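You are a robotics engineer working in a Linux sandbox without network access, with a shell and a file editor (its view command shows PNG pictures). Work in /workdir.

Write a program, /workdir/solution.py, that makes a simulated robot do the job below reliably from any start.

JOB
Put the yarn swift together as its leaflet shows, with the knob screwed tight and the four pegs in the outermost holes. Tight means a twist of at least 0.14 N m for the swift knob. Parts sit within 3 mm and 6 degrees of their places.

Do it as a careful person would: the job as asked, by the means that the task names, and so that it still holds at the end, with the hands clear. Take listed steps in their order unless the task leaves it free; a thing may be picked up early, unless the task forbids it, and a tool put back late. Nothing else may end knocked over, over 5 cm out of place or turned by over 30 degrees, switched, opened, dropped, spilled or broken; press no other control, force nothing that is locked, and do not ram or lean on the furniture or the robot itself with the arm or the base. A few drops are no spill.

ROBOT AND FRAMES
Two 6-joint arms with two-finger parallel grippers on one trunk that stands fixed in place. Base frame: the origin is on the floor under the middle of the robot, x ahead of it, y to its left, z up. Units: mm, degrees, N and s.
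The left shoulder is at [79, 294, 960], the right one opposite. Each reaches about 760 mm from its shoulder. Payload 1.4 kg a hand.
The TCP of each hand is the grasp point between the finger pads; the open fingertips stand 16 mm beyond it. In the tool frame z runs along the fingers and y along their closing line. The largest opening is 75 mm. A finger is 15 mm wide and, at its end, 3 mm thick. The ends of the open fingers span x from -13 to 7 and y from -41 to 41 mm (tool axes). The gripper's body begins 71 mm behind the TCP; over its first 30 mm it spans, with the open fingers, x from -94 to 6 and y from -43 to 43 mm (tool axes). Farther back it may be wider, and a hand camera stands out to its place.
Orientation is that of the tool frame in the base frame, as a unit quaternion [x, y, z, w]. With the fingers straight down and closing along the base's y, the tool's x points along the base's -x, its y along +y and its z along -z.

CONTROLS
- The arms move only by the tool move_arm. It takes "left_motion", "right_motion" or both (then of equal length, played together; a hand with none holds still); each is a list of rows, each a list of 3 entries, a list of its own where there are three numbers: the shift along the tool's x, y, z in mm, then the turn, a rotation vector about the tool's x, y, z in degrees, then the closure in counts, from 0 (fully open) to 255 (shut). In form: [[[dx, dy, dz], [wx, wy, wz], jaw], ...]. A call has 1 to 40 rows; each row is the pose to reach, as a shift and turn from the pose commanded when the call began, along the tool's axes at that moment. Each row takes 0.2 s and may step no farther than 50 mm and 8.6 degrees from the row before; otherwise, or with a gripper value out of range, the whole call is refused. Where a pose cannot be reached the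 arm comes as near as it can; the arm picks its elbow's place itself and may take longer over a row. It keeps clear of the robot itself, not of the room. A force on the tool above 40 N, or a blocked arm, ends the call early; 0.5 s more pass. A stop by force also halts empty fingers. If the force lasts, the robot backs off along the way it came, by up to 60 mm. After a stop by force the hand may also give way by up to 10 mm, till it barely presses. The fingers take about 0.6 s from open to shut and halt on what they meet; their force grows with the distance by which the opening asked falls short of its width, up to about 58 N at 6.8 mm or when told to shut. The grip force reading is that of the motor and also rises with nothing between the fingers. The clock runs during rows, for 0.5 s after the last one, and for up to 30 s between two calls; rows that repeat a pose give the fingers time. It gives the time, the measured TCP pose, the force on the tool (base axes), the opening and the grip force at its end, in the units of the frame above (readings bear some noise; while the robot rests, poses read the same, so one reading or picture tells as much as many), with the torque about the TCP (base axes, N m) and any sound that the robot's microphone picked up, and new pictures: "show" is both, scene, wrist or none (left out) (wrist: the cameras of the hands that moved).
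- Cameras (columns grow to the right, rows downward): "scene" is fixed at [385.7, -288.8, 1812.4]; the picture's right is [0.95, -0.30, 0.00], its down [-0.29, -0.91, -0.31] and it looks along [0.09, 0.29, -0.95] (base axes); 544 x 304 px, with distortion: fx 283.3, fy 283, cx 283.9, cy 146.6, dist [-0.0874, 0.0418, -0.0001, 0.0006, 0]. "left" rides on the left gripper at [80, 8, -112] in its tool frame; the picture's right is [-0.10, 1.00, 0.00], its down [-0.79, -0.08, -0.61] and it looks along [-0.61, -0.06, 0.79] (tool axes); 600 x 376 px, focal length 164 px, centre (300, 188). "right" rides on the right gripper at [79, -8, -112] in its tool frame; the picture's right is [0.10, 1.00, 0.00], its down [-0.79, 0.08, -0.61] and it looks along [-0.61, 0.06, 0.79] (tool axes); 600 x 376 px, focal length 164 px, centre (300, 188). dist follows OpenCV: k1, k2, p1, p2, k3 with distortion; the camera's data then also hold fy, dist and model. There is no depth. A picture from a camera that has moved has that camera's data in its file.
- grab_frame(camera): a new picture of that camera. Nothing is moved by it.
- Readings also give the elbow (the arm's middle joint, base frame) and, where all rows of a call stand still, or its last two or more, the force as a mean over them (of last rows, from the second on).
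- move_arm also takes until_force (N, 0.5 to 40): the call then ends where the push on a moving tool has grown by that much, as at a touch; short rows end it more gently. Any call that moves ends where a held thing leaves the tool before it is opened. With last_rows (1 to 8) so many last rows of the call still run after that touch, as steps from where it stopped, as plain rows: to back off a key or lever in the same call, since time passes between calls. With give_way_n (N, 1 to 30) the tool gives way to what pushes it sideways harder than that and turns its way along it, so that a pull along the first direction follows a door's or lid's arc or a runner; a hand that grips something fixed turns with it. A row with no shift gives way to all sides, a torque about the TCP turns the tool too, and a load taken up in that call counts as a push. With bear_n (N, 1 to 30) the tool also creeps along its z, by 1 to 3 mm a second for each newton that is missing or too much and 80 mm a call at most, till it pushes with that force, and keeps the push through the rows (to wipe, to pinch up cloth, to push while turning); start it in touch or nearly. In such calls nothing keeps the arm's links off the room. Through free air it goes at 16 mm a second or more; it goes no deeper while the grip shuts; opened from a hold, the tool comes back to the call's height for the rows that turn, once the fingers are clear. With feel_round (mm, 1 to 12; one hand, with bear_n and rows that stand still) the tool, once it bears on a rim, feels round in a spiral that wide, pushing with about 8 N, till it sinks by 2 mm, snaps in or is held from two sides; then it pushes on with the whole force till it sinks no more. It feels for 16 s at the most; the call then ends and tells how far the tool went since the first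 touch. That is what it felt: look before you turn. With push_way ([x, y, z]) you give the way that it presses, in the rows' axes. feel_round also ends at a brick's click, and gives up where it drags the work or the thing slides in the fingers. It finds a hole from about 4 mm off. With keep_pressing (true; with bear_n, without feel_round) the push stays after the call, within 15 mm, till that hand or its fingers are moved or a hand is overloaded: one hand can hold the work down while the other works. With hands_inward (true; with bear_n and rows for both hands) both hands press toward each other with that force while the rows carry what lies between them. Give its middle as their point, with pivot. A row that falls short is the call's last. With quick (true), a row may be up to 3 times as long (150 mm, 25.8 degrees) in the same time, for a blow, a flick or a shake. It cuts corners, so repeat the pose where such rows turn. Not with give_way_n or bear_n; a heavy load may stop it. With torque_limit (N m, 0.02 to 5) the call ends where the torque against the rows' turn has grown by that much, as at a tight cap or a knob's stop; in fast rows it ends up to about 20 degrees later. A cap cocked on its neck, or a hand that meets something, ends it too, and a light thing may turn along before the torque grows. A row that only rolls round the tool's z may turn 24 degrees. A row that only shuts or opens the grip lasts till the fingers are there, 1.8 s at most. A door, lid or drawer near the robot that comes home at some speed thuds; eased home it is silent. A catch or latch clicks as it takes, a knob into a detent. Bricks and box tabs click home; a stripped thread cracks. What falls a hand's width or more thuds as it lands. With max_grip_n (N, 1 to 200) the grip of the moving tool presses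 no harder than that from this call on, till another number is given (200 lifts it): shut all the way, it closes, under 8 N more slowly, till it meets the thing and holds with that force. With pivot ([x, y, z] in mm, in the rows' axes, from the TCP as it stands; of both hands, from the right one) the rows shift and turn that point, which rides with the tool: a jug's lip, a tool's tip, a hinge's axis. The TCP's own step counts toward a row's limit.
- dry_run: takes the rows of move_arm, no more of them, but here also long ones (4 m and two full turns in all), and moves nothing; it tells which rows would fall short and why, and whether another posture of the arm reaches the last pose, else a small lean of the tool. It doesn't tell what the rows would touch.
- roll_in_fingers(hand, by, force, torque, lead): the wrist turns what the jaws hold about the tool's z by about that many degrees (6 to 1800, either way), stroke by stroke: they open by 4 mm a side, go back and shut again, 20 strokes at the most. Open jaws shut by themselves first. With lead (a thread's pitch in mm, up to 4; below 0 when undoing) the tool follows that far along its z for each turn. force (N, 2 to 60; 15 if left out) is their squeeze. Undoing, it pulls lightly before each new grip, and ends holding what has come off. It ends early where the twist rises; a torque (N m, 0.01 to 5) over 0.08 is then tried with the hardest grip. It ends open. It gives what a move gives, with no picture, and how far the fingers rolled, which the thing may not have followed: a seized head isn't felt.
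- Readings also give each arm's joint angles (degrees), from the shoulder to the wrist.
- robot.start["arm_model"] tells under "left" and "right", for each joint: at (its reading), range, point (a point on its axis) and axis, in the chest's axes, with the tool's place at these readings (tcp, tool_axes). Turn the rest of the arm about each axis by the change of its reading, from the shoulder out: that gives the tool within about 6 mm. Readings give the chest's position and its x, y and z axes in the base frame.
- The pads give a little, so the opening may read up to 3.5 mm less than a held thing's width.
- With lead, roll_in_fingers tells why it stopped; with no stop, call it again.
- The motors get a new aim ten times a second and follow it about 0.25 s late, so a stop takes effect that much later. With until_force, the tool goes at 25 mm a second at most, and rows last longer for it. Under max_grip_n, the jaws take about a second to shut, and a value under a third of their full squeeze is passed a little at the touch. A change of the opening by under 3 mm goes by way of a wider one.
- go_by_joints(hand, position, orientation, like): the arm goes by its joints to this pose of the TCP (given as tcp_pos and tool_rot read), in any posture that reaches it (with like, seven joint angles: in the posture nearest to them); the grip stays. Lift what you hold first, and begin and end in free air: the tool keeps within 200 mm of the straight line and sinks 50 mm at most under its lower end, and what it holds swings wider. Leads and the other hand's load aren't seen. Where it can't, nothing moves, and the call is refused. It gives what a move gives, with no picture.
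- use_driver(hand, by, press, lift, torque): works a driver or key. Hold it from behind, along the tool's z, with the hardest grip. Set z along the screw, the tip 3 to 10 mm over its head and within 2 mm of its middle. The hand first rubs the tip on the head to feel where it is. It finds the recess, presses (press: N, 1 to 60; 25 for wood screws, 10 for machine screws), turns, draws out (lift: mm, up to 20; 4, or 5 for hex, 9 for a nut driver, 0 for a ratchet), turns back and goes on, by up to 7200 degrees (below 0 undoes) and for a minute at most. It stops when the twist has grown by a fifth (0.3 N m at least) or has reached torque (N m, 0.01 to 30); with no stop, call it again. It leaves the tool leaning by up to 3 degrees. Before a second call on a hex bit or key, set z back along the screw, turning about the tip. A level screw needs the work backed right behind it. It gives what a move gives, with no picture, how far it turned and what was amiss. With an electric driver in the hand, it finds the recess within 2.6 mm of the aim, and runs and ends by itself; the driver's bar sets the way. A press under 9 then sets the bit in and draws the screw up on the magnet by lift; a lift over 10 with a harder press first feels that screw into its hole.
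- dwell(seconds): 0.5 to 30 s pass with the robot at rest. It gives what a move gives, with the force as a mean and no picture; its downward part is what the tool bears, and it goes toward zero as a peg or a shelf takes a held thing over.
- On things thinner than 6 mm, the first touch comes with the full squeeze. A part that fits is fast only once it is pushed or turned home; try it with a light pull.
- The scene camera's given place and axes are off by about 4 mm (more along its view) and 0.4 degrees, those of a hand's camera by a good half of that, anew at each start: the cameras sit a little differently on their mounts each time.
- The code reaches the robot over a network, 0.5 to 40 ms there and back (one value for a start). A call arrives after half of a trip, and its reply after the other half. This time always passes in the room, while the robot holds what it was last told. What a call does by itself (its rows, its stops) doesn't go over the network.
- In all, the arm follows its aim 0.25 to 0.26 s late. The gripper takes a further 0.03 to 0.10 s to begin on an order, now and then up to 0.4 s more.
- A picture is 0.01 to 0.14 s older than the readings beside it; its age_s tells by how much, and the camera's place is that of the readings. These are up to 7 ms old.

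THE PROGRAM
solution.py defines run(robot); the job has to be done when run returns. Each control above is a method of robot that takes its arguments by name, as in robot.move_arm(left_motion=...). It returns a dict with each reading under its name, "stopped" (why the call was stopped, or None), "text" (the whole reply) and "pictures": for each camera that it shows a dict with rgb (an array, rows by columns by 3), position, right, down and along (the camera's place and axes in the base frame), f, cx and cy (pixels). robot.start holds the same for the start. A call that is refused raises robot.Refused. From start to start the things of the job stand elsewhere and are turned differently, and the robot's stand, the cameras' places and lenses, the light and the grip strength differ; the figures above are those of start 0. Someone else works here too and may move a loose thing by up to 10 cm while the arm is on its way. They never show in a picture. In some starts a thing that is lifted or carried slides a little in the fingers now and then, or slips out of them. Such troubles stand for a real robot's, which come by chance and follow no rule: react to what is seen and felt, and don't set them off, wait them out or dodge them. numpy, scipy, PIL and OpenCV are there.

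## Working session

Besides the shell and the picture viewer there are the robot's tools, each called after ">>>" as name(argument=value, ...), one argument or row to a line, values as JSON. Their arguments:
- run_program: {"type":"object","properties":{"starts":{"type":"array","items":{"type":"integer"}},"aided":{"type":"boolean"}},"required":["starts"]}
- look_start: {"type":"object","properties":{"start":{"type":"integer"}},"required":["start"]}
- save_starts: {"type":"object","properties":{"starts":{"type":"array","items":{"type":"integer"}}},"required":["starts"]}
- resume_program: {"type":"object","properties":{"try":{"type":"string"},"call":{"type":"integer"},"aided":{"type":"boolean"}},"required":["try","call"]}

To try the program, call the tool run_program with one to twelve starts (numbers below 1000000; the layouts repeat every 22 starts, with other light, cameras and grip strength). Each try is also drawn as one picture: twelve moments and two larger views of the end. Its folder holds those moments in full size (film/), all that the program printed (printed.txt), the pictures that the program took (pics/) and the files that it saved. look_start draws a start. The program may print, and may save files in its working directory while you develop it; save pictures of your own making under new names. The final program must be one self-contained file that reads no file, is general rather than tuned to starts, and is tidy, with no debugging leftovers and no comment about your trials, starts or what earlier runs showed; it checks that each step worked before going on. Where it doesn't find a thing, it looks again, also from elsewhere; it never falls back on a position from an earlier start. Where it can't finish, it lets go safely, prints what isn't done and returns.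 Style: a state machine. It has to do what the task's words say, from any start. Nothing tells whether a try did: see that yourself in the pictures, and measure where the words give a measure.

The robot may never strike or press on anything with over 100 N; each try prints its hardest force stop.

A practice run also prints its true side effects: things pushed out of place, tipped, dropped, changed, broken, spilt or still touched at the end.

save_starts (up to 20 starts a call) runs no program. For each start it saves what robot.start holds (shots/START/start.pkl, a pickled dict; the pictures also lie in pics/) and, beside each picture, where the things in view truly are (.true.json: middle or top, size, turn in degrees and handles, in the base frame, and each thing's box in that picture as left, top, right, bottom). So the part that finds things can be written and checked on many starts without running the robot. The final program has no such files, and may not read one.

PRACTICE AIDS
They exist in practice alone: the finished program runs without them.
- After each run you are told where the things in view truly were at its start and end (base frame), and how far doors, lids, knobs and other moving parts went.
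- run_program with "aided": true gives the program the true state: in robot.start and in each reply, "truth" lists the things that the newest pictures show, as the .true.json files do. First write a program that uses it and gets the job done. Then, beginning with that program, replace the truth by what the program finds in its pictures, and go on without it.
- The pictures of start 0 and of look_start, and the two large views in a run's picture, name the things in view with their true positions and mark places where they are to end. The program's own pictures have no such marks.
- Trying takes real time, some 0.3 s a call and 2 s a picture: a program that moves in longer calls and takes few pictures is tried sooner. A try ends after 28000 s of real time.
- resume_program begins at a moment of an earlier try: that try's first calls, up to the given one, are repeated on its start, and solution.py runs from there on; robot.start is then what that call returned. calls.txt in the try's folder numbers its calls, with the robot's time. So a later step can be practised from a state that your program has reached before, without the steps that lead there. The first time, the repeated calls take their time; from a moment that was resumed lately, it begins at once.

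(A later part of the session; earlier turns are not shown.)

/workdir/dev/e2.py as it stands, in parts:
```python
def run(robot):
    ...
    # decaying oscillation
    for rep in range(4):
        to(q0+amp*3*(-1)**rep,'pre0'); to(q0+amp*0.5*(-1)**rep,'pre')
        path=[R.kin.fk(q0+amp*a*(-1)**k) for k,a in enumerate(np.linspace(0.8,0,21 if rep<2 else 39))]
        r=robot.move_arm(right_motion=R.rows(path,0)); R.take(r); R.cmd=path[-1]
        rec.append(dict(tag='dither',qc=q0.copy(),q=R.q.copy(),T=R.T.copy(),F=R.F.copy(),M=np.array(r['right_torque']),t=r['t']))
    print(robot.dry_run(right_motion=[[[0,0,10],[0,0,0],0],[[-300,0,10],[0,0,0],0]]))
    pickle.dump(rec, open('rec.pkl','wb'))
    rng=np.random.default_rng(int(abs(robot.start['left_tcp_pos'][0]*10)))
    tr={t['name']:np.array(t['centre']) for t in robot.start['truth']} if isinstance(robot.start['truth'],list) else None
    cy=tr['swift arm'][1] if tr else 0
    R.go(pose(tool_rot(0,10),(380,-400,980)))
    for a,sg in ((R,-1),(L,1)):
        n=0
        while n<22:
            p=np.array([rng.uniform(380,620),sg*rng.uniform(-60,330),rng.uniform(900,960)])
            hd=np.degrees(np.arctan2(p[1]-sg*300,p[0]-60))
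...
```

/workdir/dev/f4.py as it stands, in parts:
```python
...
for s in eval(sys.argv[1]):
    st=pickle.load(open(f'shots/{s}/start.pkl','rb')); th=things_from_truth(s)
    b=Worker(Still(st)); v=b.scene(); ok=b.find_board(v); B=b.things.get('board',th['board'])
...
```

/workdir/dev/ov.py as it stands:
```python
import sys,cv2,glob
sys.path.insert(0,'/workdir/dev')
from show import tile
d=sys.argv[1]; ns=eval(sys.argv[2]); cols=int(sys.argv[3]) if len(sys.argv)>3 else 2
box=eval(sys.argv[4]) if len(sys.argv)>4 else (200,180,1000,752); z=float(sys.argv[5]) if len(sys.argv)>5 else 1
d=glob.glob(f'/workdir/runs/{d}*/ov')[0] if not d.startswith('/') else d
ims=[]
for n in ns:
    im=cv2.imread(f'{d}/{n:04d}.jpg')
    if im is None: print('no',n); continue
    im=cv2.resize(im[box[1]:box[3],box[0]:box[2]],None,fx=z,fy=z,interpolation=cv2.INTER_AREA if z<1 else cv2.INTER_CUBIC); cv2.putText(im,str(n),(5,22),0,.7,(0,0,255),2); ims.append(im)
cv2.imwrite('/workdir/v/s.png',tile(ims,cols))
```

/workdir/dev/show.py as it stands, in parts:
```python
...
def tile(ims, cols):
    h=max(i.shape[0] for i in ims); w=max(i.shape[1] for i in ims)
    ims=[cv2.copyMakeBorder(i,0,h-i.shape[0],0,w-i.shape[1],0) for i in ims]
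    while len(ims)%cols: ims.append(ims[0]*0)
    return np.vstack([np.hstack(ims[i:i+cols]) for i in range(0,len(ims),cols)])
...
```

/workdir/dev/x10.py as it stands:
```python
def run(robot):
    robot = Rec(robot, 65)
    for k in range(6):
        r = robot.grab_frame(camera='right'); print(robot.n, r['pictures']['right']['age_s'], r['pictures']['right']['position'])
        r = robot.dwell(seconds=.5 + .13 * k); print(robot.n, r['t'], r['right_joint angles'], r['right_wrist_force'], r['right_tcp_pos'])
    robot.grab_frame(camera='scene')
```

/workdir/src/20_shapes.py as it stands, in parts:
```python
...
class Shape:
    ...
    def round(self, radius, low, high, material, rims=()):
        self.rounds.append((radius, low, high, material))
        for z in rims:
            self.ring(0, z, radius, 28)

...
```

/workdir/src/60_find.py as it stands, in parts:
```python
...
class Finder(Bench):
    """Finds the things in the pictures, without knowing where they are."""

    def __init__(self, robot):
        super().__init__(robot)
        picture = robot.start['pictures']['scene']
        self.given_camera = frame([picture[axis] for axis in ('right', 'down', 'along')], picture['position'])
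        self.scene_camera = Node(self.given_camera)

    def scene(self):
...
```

>>> run_program(
  starts=[3,9,14,17,18,20,21,7,12,2],
)

```text
start 3: the program ran to its end; ended at 37 s after 13 calls; force stops 0; side effects: none; picture: runs/032_start3/film.png
truly, at the start (base frame, mm): cross foot middle [458.0, -543.0, 757.0], turned -151.0 degrees; nylon spacer middle [355.0, -417.0, 755.0], turned -82.0 degrees; wooden washer middle [421.0, -265.0, 755.0], turned 82.0 degrees; swift arm middle [587.0, -97.0, 758.0], turned -90.0 degrees; swift arm middle [648.0, -157.0, 758.0], turned -90.0 degrees; skein peg middle [472.0, 203.0, 816.0], turned -90.0 degrees; skein peg middle [472.0, 153.0, 816.0], turned -90.0 degrees; skein peg middle [472.0, 103.0, 816.0], turned -90.0 degrees; skein peg middle [472.0, 53.0, 816.0], turned -90.0 degrees; swift knob middle [565.0, -433.0, 759.0], turned -147.0 degrees
truly, at the end (base frame, mm): cross foot middle [458.0, -543.0, 757.0], turned -151.0 degrees; nylon spacer middle [355.0, -417.0, 755.0], turned -82.0 degrees; wooden washer middle [421.0, -265.0, 755.0], turned 82.0 degrees; swift arm middle [587.0, -97.0, 758.0], turned -90.0 degrees; swift arm middle [648.0, -157.0, 758.0], turned -90.0 degrees; skein peg middle [472.0, 203.0, 816.0], turned -90.0 degrees; skein peg middle [472.0, 153.0, 816.0], turned -90.0 degrees; skein peg middle [472.0, 103.0, 816.0], turned -90.0 degrees; skein peg middle [472.0, 53.0, 816.0], turned -90.0 degrees; swift knob middle [565.0, -433.0, 759.0], turned -147.0 degrees; swift base middle [472.0, -127.0, 790.0], turned -45.0 degrees; blue parts board middle [522.0, -127.0, 754.0], turned -90.0 degrees
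board [-3. -0.] 0.3 | foot [7. 4. 1.] (foot 5) (spacer 17)

start 9: the program ran to its end; ended at 38 s after 13 calls; force stops 0; side effects: none; picture: runs/032_start9/film.png
truly, at the start (base frame, mm): cross foot middle [362.0, -384.0, 757.0], turned -83.0 degrees; nylon spacer middle [459.0, -328.0, 760.0], turned 30.0 degrees; wooden washer middle [350.0, -200.0, 746.0], turned 112.0 degrees; swift arm middle [587.0, -47.0, 758.0], turned -90.0 degrees; swift arm middle [648.0, -107.0, 758.0], turned -90.0 degrees; skein peg middle [472.0, 253.0, 816.0], turned -90.0 degrees; skein peg middle [472.0, 203.0, 816.0], turned -90.0 degrees; skein peg middle [472.0, 153.0, 816.0], turned -90.0 degrees; skein peg middle [472.0, 103.0, 816.0], turned -90.0 degrees; swift knob middle [535.0, -218.0, 759.0], turned -65.0 degrees; swift base middle [472.0, -77.0, 790.0], turned -45.0 degrees; blue parts board middle [522.0, -77.0, 754.0], turned -90.0 degrees
truly, at the end (base frame, mm): cross foot middle [362.0, -384.0, 757.0], turned -83.0 degrees; nylon spacer middle [459.0, -328.0, 760.0], turned 30.0 degrees; wooden washer middle [350.0, -200.0, 746.0], turned 112.0 degrees; swift arm middle [587.0, -47.0, 758.0], turned -90.0 degrees; swift arm middle [648.0, -107.0, 758.0], turned -90.0 degrees; skein peg middle [472.0, 253.0, 816.0], turned -90.0 degrees; skein peg middle [472.0, 203.0, 816.0], turned -90.0 degrees; skein peg middle [472.0, 153.0, 816.0], turned -90.0 degrees; skein peg middle [472.0, 103.0, 816.0], turned -90.0 degrees; swift knob middle [535.0, -218.0, 759.0], turned -65.0 degrees; swift base middle [472.0, -77.0, 790.0], turned -45.0 degrees; blue parts board middle [522.0, -77.0, 754.0], turned -90.0 degrees
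board [-4. -6.] 0.2 | foot [-2. 10. -0.] (foot 10)

start 14: the program ran to its end; ended at 33 s after 12 calls; force stops 0; side effects: none; picture: runs/032_start14/film.png
truly, at the start (base frame, mm): cross foot middle [532.0, -306.0, 759.0], turned 13.0 degrees; nylon spacer middle [521.0, -225.0, 760.0], turned -130.0 degrees; wooden washer middle [548.0, -417.0, 755.0], turned -84.0 degrees; swift arm middle [637.0, 3.0, 758.0], turned -90.0 degrees; swift arm middle [698.0, -57.0, 758.0], turned -90.0 degrees; skein peg middle [522.0, 303.0, 816.0], turned -90.0 degrees; skein peg middle [522.0, 253.0, 816.0], turned -90.0 degrees; skein peg middle [522.0, 203.0, 816.0], turned -90.0 degrees; skein peg middle [522.0, 153.0, 816.0], turned -90.0 degrees; swift knob middle [405.0, -198.0, 750.0], turned 160.0 degrees
truly, at the end (base frame, mm): cross foot middle [532.0, -306.0, 759.0], turned 13.0 degrees; nylon spacer middle [521.0, -225.0, 760.0], turned -130.0 degrees; swift arm middle [637.0, 3.0, 758.0], turned -90.0 degrees; swift arm middle [698.0, -57.0, 758.0], turned -90.0 degrees; skein peg middle [522.0, 303.0, 816.0], turned -90.0 degrees; skein peg middle [522.0, 253.0, 816.0], turned -90.0 degrees; skein peg middle [522.0, 203.0, 816.0], turned -90.0 degrees; skein peg middle [522.0, 153.0, 816.0], turned -90.0 degrees; swift knob middle [405.0, -198.0, 750.0], turned 160.0 degrees; swift base middle [522.0, -27.0, 790.0], turned -45.0 degrees; blue parts board middle [572.0, -27.0, 754.0], turned -90.0 degrees
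board [-8. 15.] 0.1

start 17: the program ran to its end; ended at 36 s after 13 calls; force stops 0; side effects: none; picture: runs/032_start17/film.png
truly, at the start (base frame, mm): cross foot middle [476.0, -322.0, 759.0], turned -111.0 degrees; nylon spacer middle [355.0, -234.0, 755.0], turned 34.0 degrees; wooden washer middle [715.0, -241.0, 746.0], turned -66.0 degrees; swift arm middle [587.0, -47.0, 758.0], turned -90.0 degrees; swift arm middle [648.0, -107.0, 758.0], turned -90.0 degrees; skein peg middle [472.0, 253.0, 816.0], turned -90.0 degrees; skein peg middle [472.0, 203.0, 816.0], turned -90.0 degrees; skein peg middle [472.0, 153.0, 816.0], turned -90.0 degrees; skein peg middle [472.0, 103.0, 816.0], turned -90.0 degrees; swift knob middle [577.0, -431.0, 759.0], turned 43.0 degrees; swift base middle [472.0, -77.0, 790.0], turned -45.0 degrees; blue parts board middle [522.0, -77.0, 754.0], turned -90.0 degrees
truly, at the end (base frame, mm): cross foot middle [476.0, -322.0, 759.0], turned -111.0 degrees; nylon spacer middle [355.0, -234.0, 755.0], turned 34.0 degrees; wooden washer middle [715.0, -241.0, 746.0], turned -66.0 degrees; swift arm middle [587.0, -47.0, 758.0], turned -90.0 degrees; swift arm middle [648.0, -107.0, 758.0], turned -90.0 degrees; skein peg middle [472.0, 253.0, 816.0], turned -90.0 degrees; skein peg middle [472.0, 203.0, 816.0], turned -90.0 degrees; skein peg middle [472.0, 153.0, 816.0], turned -90.0 degrees; skein peg middle [472.0, 103.0, 816.0], turned -90.0 degrees; swift base middle [472.0, -77.0, 790.0], turned -45.0 degrees; blue parts board middle [522.0, -77.0, 754.0], turned -90.0 degrees
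board [ 7. -8.] -0.6 (spacer 17)

start 18: the program ran to its end; ended at 35 s after 13 calls; force stops 0; side effects: none; picture: runs/032_start18/film.png
truly, at the start (base frame, mm): cross foot middle [448.0, -185.0, 759.0], turned 152.0 degrees; nylon spacer middle [474.0, -60.0, 760.0], turned 98.0 degrees; wooden washer middle [478.0, -332.0, 753.0], turned 27.0 degrees; swift arm middle [587.0, 103.0, 758.0], turned -90.0 degrees; swift arm middle [648.0, 43.0, 758.0], turned -90.0 degrees; skein peg middle [472.0, 403.0, 816.0], turned -90.0 degrees; skein peg middle [472.0, 353.0, 816.0], turned -90.0 degrees; skein peg middle [472.0, 303.0, 816.0], turned -90.0 degrees; skein peg middle [472.0, 253.0, 816.0], turned -90.0 degrees; swift knob middle [600.0, -174.0, 759.0], turned 82.0 degrees
truly, at the end (base frame, mm): cross foot middle [448.0, -185.0, 759.0], turned 152.0 degrees; nylon spacer middle [474.0, -60.0, 760.0], turned 98.0 degrees; wooden washer middle [478.0, -332.0, 753.0], turned 27.0 degrees; swift arm middle [587.0, 103.0, 758.0], turned -90.0 degrees; swift arm middle [648.0, 43.0, 758.0], turned -90.0 degrees; skein peg middle [472.0, 403.0, 816.0], turned -90.0 degrees; skein peg middle [472.0, 353.0, 816.0], turned -90.0 degrees; skein peg middle [472.0, 303.0, 816.0], turned -90.0 degrees; skein peg middle [472.0, 253.0, 816.0], turned -90.0 degrees; swift knob middle [600.0, -174.0, 759.0], turned 82.0 degrees; swift base middle [472.0, 73.0, 790.0], turned -45.0 degrees; blue parts board middle [522.0, 73.0, 754.0], turned -90.0 degrees
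board [0. 4.] 0.3 (washer 30)

start 20: the program ran to its end; ended at 37 s after 13 calls; force stops 0; side effects: none; picture: runs/032_start20/film.png
truly, at the start (base frame, mm): cross foot middle [416.0, -418.0, 758.0], turned 103.0 degrees; nylon spacer middle [543.0, -437.0, 757.0], turned 169.0 degrees; wooden washer middle [627.0, -352.0, 755.0], turned -159.0 degrees; swift arm middle [587.0, 3.0, 758.0], turned -90.0 degrees; swift arm middle [648.0, -57.0, 758.0], turned -90.0 degrees; skein peg middle [472.0, 303.0, 816.0], turned -90.0 degrees; skein peg middle [472.0, 253.0, 816.0], turned -90.0 degrees; skein peg middle [472.0, 203.0, 816.0], turned -90.0 degrees; skein peg middle [472.0, 153.0, 816.0], turned -90.0 degrees; swift knob middle [374.0, -207.0, 759.0], turned 41.0 degrees; swift base middle [472.0, -27.0, 790.0], turned -45.0 degrees; blue parts board middle [522.0, -27.0, 754.0], turned -90.0 degrees
truly, at the end (base frame, mm): cross foot middle [416.0, -418.0, 758.0], turned 103.0 degrees; nylon spacer middle [543.0, -437.0, 757.0], turned 169.0 degrees; wooden washer middle [627.0, -352.0, 755.0], turned -159.0 degrees; swift arm middle [587.0, 3.0, 758.0], turned -90.0 degrees; swift arm middle [648.0, -57.0, 758.0], turned -90.0 degrees; skein peg middle [472.0, 303.0, 816.0], turned -90.0 degrees; skein peg middle [472.0, 253.0, 816.0], turned -90.0 degrees; skein peg middle [472.0, 203.0, 816.0], turned -90.0 degrees; skein peg middle [472.0, 153.0, 816.0], turned -90.0 degrees; swift knob middle [374.0, -207.0, 759.0], turned 41.0 degrees; swift base middle [472.0, -27.0, 790.0], turned -45.0 degrees; blue parts board middle [522.0, -27.0, 754.0], turned -90.0 degrees; yarn swift leaflet middle [838.0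, -85.0, 873.0], turned -82.0 degrees
board [-0.  9.] 0.4 (spacer 16)

start 21: the program ran to its end; ended at 55 s after 19 calls; force stops 0; side effects: none; picture: runs/032_start21/film.png
truly, at the start (base frame, mm): cross foot middle [386.0, -209.0, 759.0], turned -92.0 degrees; nylon spacer middle [559.0, -256.0, 760.0], turned -149.0 degrees; wooden washer middle [600.0, -344.0, 755.0], turned 143.0 degrees; swift arm middle [587.0, 53.0, 758.0], turned -90.0 degrees; swift arm middle [648.0, -7.0, 758.0], turned -90.0 degrees; skein peg middle [472.0, 353.0, 816.0], turned -90.0 degrees; skein peg middle [472.0, 303.0, 816.0], turned -90.0 degrees; skein peg middle [472.0, 253.0, 816.0], turned -90.0 degrees; skein peg middle [472.0, 203.0, 816.0], turned -90.0 degrees; swift knob middle [481.0, -388.0, 755.0], turned 40.0 degrees; swift base middle [472.0, 23.0, 790.0], turned -45.0 degrees; blue parts board middle [522.0, 23.0, 754.0], turned -90.0 degrees
truly, at the end (base frame, mm): cross foot middle [386.0, -209.0, 759.0], turned -92.0 degrees; nylon spacer middle [559.0, -256.0, 760.0], turned -149.0 degrees; wooden washer middle [600.0, -344.0, 755.0], turned 143.0 degrees; swift arm middle [587.0, 53.0, 758.0], turned -90.0 degrees; swift arm middle [648.0, -7.0, 758.0], turned -90.0 degrees; skein peg middle [472.0, 353.0, 816.0], turned -90.0 degrees; skein peg middle [472.0, 303.0, 816.0], turned -90.0 degrees; skein peg middle [472.0, 253.0, 816.0], turned -90.0 degrees; skein peg middle [472.0, 203.0, 816.0], turned -90.0 degrees; swift knob middle [481.0, -388.0, 755.0], turned 40.0 degrees; swift base middle [472.0, 23.0, 790.0], turned -45.0 degrees; blue parts board middle [522.0, 23.0, 754.0], turned -90.0 degrees
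TROUBLE the right camera does not make out the board
board [ -3. -20.] -0.0 | lower [ 1. 15.  0.] | upper [ 1. 14.  0.] | rack [ -83. -158.    0.] | base [ 17. 349.   0.] | foot [ 83. 238.   0.] | spacer NONE | knob NONE | washer NONE

start 7: the program ran to its end; ended at 40 s after 13 calls; force stops 0; side effects: none; picture: runs/032_start7/film.png
truly, at the start (base frame, mm): cross foot middle [462.0, -371.0, 758.0], turned 69.0 degrees; nylon spacer middle [574.0, -412.0, 751.0], turned -111.0 degrees; wooden washer middle [367.0, -299.0, 753.0], turned -62.0 degrees; swift arm middle [587.0, 53.0, 758.0], turned -90.0 degrees; swift arm middle [648.0, -7.0, 758.0], turned -90.0 degrees; skein peg middle [472.0, 353.0, 816.0], turned -90.0 degrees; skein peg middle [472.0, 303.0, 816.0], turned -90.0 degrees; skein peg middle [472.0, 253.0, 816.0], turned -90.0 degrees; skein peg middle [472.0, 203.0, 816.0], turned -90.0 degrees; swift knob middle [558.0, -296.0, 759.0], turned -128.0 degrees; swift base middle [472.0, 23.0, 790.0], turned -45.0 degrees; blue parts board middle [522.0, 23.0, 754.0], turned -90.0 degrees
truly, at the end (base frame, mm): cross foot middle [462.0, -371.0, 758.0], turned 69.0 degrees; nylon spacer middle [574.0, -412.0, 751.0], turned -111.0 degrees; wooden washer middle [367.0, -299.0, 753.0], turned -62.0 degrees; swift arm middle [587.0, 53.0, 758.0], turned -90.0 degrees; swift arm middle [648.0, -7.0, 758.0], turned -90.0 degrees; skein peg middle [472.0, 353.0, 816.0], turned -90.0 degrees; skein peg middle [472.0, 303.0, 816.0], turned -90.0 degrees; skein peg middle [472.0, 253.0, 816.0], turned -90.0 degrees; skein peg middle [472.0, 203.0, 816.0], turned -90.0 degrees; swift knob middle [558.0, -296.0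, 759.0], turned -128.0 degrees; swift base middle [472.0, 23.0, 790.0], turned -45.0 degrees; blue parts board middle [522.0, 23.0, 754.0], turned -90.0 degrees
board [4. 1.] -0.0 (washer 37)

start 12: the program ran to its end; ended at 35 s after 13 calls; force stops 0; side effects: none; picture: runs/032_start12/film.png
truly, at the start (base frame, mm): cross foot middle [422.0, -347.0, 759.0], turned -90.0 degrees; nylon spacer middle [486.0, -243.0, 760.0], turned -90.0 degrees; wooden washer middle [368.0, -399.0, 753.0], turned -54.0 degrees; swift arm middle [587.0, -47.0, 758.0], turned -90.0 degrees; swift arm middle [648.0, -107.0, 758.0], turned -90.0 degrees; skein peg middle [472.0, 253.0, 816.0], turned -90.0 degrees; skein peg middle [472.0, 203.0, 816.0], turned -90.0 degrees; skein peg middle [472.0, 153.0, 816.0], turned -90.0 degrees; skein peg middle [472.0, 103.0, 816.0], turned -90.0 degrees; swift knob middle [576.0, -432.0, 759.0], turned -112.0 degrees; swift base middle [472.0, -77.0, 790.0], turned -45.0 degrees; blue parts board middle [522.0, -77.0, 754.0], turned -90.0 degrees
truly, at the end (base frame, mm): cross foot middle [422.0, -347.0, 759.0], turned -90.0 degrees; nylon spacer middle [486.0, -243.0, 760.0], turned -90.0 degrees; wooden washer middle [368.0, -399.0, 753.0], turned -54.0 degrees; swift arm middle [587.0, -47.0, 758.0], turned -90.0 degrees; swift arm middle [648.0, -107.0, 758.0], turned -90.0 degrees; skein peg middle [472.0, 253.0, 816.0], turned -90.0 degrees; skein peg middle [472.0, 203.0, 816.0], turned -90.0 degrees; skein peg middle [472.0, 153.0, 816.0], turned -90.0 degrees; skein peg middle [472.0, 103.0, 816.0], turned -90.0 degrees; swift knob middle [576.0, -432.0, 759.0], turned -112.0 degrees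; swift base middle [472.0, -77.0, 790.0], turned -45.0 degrees; blue parts board middle [522.0, -77.0, 754.0], turned -90.0 degrees; yarn swift leaflet middle [849.0, -167.0, 873.0], turned -96.0 degrees
board [ 5. -3.] 0.1 (washer 48)

start 2: the program ran to its end; ended at 39 s after 13 calls; force stops 0; side effects: none; picture: runs/032_start2/film.png
truly, at the start (base frame, mm): cross foot middle [472.0, -297.0, 759.0], turned -90.0 degrees; nylon spacer middle [470.0, -486.0, 751.0], turned 75.0 degrees; wooden washer middle [407.0, -216.0, 746.0], turned 119.0 degrees; swift arm middle [637.0, 3.0, 758.0], turned -90.0 degrees; swift arm middle [698.0, -57.0, 758.0], turned -90.0 degrees; skein peg middle [522.0, 303.0, 816.0], turned -90.0 degrees; skein peg middle [522.0, 253.0, 816.0], turned -90.0 degrees; skein peg middle [522.0, 203.0, 816.0], turned -90.0 degrees; skein peg middle [522.0, 153.0, 816.0], turned -90.0 degrees; swift knob middle [531.0, -154.0, 759.0], turned 151.0 degrees; swift base middle [522.0, -27.0, 790.0], turned -45.0 degrees; blue parts board middle [572.0, -27.0, 754.0], turned -90.0 degrees
truly, at the end (base frame, mm): cross foot middle [472.0, -297.0, 759.0], turned -90.0 degrees; nylon spacer middle [470.0, -486.0, 751.0], turned 75.0 degrees; wooden washer middle [407.0, -216.0, 746.0], turned 119.0 degrees; swift arm middle [637.0, 3.0, 758.0], turned -90.0 degrees; swift arm middle [698.0, -57.0, 758.0], turned -90.0 degrees; skein peg middle [522.0, 303.0, 816.0], turned -90.0 degrees; skein peg middle [522.0, 253.0, 816.0], turned -90.0 degrees; skein peg middle [522.0, 203.0, 816.0], turned -90.0 degrees; skein peg middle [522.0, 153.0, 816.0], turned -90.0 degrees; swift knob middle [531.0,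 -154.0, 759.0], turned 151.0 degrees; swift base middle [522.0, -27.0, 790.0], turned -45.0 degrees; blue parts board middle [572.0, -27.0, 754.0], turned -90.0 degrees
board [11. -7.] 0.1 | upper [ 1. 11.  0.]
```

```bash
cd /workdir && ls runs/032_start21 runs/032_start21/ov runs/032_start21/pics; cat dev/show.py; python dev/ov.py 032_start21 "[]" 2 2>/dev/null; true
```

```text
runs/032_start21:
calls.txt
film
film.png
ov
pics
printed.txt
replies.pkl
solution.py

runs/032_start21/ov:
0001.jpg
0004.jpg
0008.jpg
0010.jpg
0015.jpg

runs/032_start21/pics:
000_left.json
000_left.png
000_right.json
000_right.png
000_scene.json
000_scene.png
001_scene.json
001_scene.png
005_scene.json
005_scene.png
008_left.json
008_left.png
010_left.json
010_left.png
013_left.json
013_left.png
017_right.json
017_right.png
020_right.json
020_right.png
022_right.json
022_right.png
025_right.json
025_right.png
import sys, pickle, cv2, numpy as np
def tile(ims, cols):
    h=max(i.shape[0] for i in ims); w=max(i.shape[1] for i in ims)
    ims=[cv2.copyMakeBorder(i,0,h-i.shape[0],0,w-i.shape[1],0) for i in ims]
    while len(ims)%cols: ims.append(ims[0]*0)
    return np.vstack([np.hstack(ims[i:i+cols]) for i in range(0,len(ims),cols)])
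if __name__=='__main__':
    log=pickle.load(open(sys.argv[1],'rb')); idx=eval(sys.argv[2]); z=float(sys.argv[3]); cols=int(sys.argv[4])
    box=eval(sys.argv[5]) if len(sys.argv)>5 else (0,0,600,376)
    ims=[]
    for i in idx:
        im=log[i]['pic']['rgb'][box[1]:box[3],box[0]:box[2],::-1][::-1,::-1]
        im=cv2.resize(im,None,fx=z,fy=z,interpolation=cv2.INTER_CUBIC)
        cv2.putText(im,f"{i} {log[i]['tag']}",(5,20),0,0.6,(0,0,255),2); ims.append(im)
    cv2.imwrite('/workdir/v/s.png',tile(ims,cols))
```

```bash
cd /workdir && python - <<'E'
import cv2,sys
sys.path.insert(0,'dev')
from show import tile
ims=[cv2.imread(f'runs/032_start21/ov/{n}.jpg')[::-1,::-1] for n in ('0001','0004')]
cv2.imwrite('v/s.png',tile(ims,1))
E
```

```text
(no output)
```

View /workdir/v/s.png

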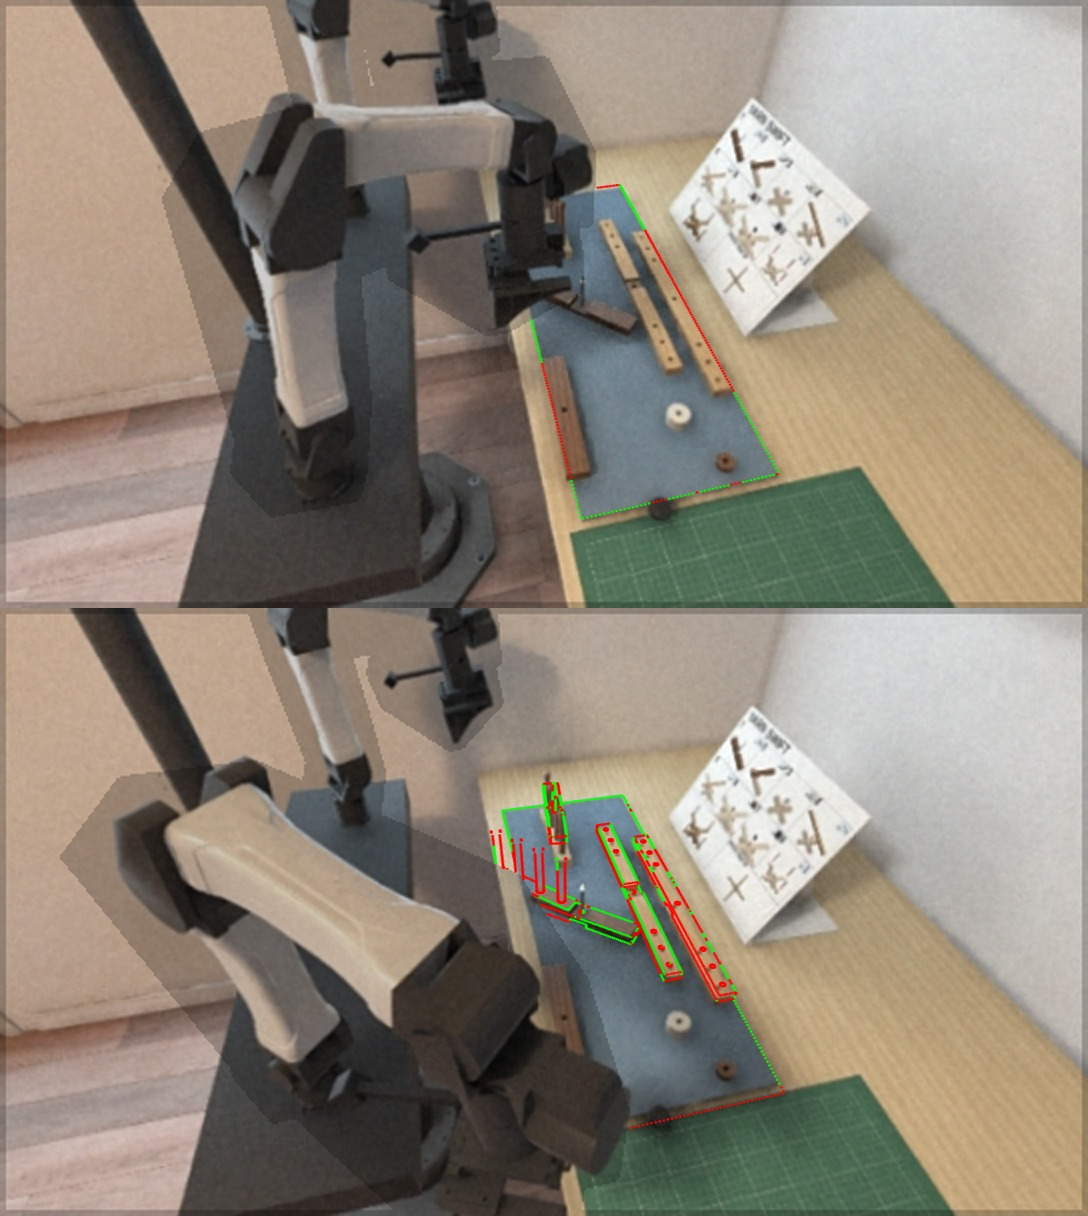

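```bash
cd /workdir && python - <<'E'
import pickle, numpy as np, cv2, sys
sys.path.insert(0,'dev')
from show import tile
np.set_printoptions(suppress=True,precision=2,linewidth=200)
ims=[]
for s in range(40):
    st=pickle.load(open(f'shots/{s}/start.pkl','rb')); p=st['pictures']['scene']
    print(s,np.round(p['position']),np.array(p['along']),p['rgb'].shape,round(p['f']), np.round(st['left_tcp_pos']),np.round(st['right_tcp_pos']))
    im=cv2.resize(p['rgb'][:,:,::-1],(320,180),interpolation=cv2.INTER_AREA); cv2.putText(im,str(s),(3,15),0,.5,(0,0,255),2); ims.append(im)
cv2.imwrite('v/s.png',tile(ims,5))
E
```

```text
0 [ 386. -289. 1812.] [ 0.09  0.29 -0.95] (304, 544, 3) 283 [348. 186. 971.] [ 268. -459.  993.]
1 [ 293. -127. 1859.] [ 0.19  0.08 -0.98] (304, 544, 3) 371 [299. 398. 966.] [ 326. -224.  970.]
2 [ 437. -729. 1610.] [ 0.03  0.62 -0.78] (304, 544, 3) 256 [275. 452. 998.] [ 296. -158. 1014.]
3 [ 292. -940. 1440.] [ 0.16  0.74 -0.65] (304, 544, 3) 266 [299. 398. 968.] [ 208. -517.  969.]
4 [ 174. -156. 1841.] [ 0.2   0.16 -0.97] (304, 544, 3) 244 [288. 424. 969.] [ 232. -498.  969.]
5 [ 286.   40. 1903.] [ 0.1  -0.05 -0.99] (304, 544, 3) 314 [275. 448. 975.] [ 308. -127.  995.]
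6 [ -88. -997. 2129.] [ 0.32  0.57 -0.75] (304, 544, 3) 392 [277. 442. 970.] [ 324. -222.  970.]
7 [ 386. -289. 1808.] [ 0.07  0.21 -0.97] (304, 544, 3) 224 [ 305.  135. 1004.] [ 306. -131.  970.]
8 [ 279.  223. 1808.] [ 0.13 -0.18 -0.97] (304, 544, 3) 255 [ 288.  169. 1024.] [ 271. -451.  999.]
9 [ 159.   99. 1823.] [ 0.28 -0.11 -0.95] (304, 544, 3) 354 [286. 427. 994.] [ 360. -247.  970.]
10 [ 324. -123. 1836.] [ 0.04  0.12 -0.99] (304, 544, 3) 266 [282. 432. 967.] [ 340. -200.  970.]
11 [  85. -191. 2162.] [ 0.24  0.22 -0.95] (304, 544, 3) 387 [ 252.  477. 1018.] [ 312. -117.  970.]
12 [ 298. -183. 1835.] [ 0.14  0.12 -0.98] (304, 544, 3) 362 [ 293.  417. 1010.] [ 341. -199.  970.]
13 [ 202.  143. 1844.] [ 0.2  -0.19 -0.96] (304, 544, 3) 326 [271. 458. 969.] [ 259. -472.  969.]
14 [ 162.  122. 2220.] [ 0.19 -0.14 -0.97] (304, 544, 3) 392 [281. 437. 969.] [ 242. -486.  968.]
15 [ 207.  114. 1856.] [ 0.16 -0.17 -0.97] (304, 544, 3) 231 [272. 447. 968.] [ 252. -479.  969.]
16 [ 133.  100. 1836.] [ 0.28 -0.11 -0.95] (304, 544, 3) 328 [ 254.  472. 1017.] [ 270. -451.  967.]
17 [ 300.  107. 1843.] [ 0.16 -0.12 -0.98] (304, 544, 3) 276 [281. 433. 970.] [ 342. -198.  970.]
18 [ 252. -106. 1863.] [ 0.09  0.12 -0.99] (304, 544, 3) 239 [252. 481. 969.] [ 273. -448. 1005.]
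19 [ 154. -259. 1830.] [ 0.25  0.16 -0.95] (304, 544, 3) 310 [295. 410. 968.] [ 279. -183. 1015.]
20 [ 285. -389. 1815.] [ 0.14  0.27 -0.95] (304, 544, 3) 244 [282. 432. 968.] [ 297. -154.  970.]
21 [ 284. -696. 1486.] [ 0.16  0.71 -0.69] (304, 544, 3) 272 [266. 462. 969.] [ 302. -141.  970.]
22 [ 310.   87. 1820.] [ 0.13 -0.16 -0.98] (304, 544, 3) 354 [312. 117. 971.] [ 268. -458.  970.]
23 [ 130.   20. 1832.] [ 0.34 -0.07 -0.94] (304, 544, 3) 392 [298. 398. 966.] [ 210. -519. 1023.]
24 [ 154. -187. 2207.] [ 0.17  0.15 -0.97] (304, 544, 3) 392 [ 274.  452. 1004.] [ 252. -473. 1020.]
25 [ 300. -412. 1859.] [ 0.09  0.21 -0.97] (304, 544, 3) 248 [300. 398. 968.] [ 285. -272.  970.]
26 [ 313. -212. 1828.] [ 0.14  0.13 -0.98] (304, 544, 3) 327 [ 289.  424. 1012.] [ 345. -195.  970.]
27 [ 242. -103. 1892.] [ 0.23  0.13 -0.96] (304, 544, 3) 358 [274. 448. 975.] [ 337. -205.  970.]
28 [ 164. -159. 1848.] [ 0.23  0.17 -0.96] (304, 544, 3) 288 [277. 441. 969.] [ 246. -484. 1028.]
29 [ 198. -397. 2148.] [ 0.16  0.24 -0.96] (304, 544, 3) 347 [270. 453. 969.] [ 252. -103. 1025.]
30 [ 204.  137. 1852.] [ 0.17 -0.14 -0.98] (304, 544, 3) 285 [254. 478. 969.] [ 273. -453.  968.]
31 [ 104.   44. 1811.] [ 0.32  0.03 -0.95] (304, 544, 3) 309 [ 287.  427. 1017.] [ 334. -209.  970.]
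32 [ 270. -150. 1826.] [ 0.09  0.16 -0.98] (304, 544, 3) 290 [284. 434. 967.] [ 339. -202.  970.]
33 [ 335.  246. 1825.] [ 0.12 -0.16 -0.98] (304, 544, 3) 249 [ 308.  126. 1003.] [ 272. -450.  996.]
34 [ 240. -269. 1803.] [ 0.2   0.21 -0.96] (304, 544, 3) 338 [296. 416. 970.] [ 342. -197.  970.]
35 [ 235. -308. 1822.] [ 0.17  0.25 -0.95] (304, 544, 3) 256 [270. 459. 969.] [ 257. -468. 1019.]
36 [ 322.  291. 1826.] [ 0.21 -0.24 -0.95] (304, 544, 3) 274 [282. 440. 969.] [ 291. -166. 1022.]
37 [ 126.   66. 1834.] [ 0.29 -0.14 -0.95] (304, 544, 3) 302 [272. 448. 969.] [ 250. -474. 1015.]
38 [ 177.   39. 1853.] [ 0.27 -0.07 -0.96] (304, 544, 3) 355 [255. 476. 969.] [ 273. -454. 1008.]
39 [  14. -454. 1653.] [ 0.38  0.4  -0.83] (304, 544, 3) 279 [284. 436. 969.] [ 238. -488.  968.]
```

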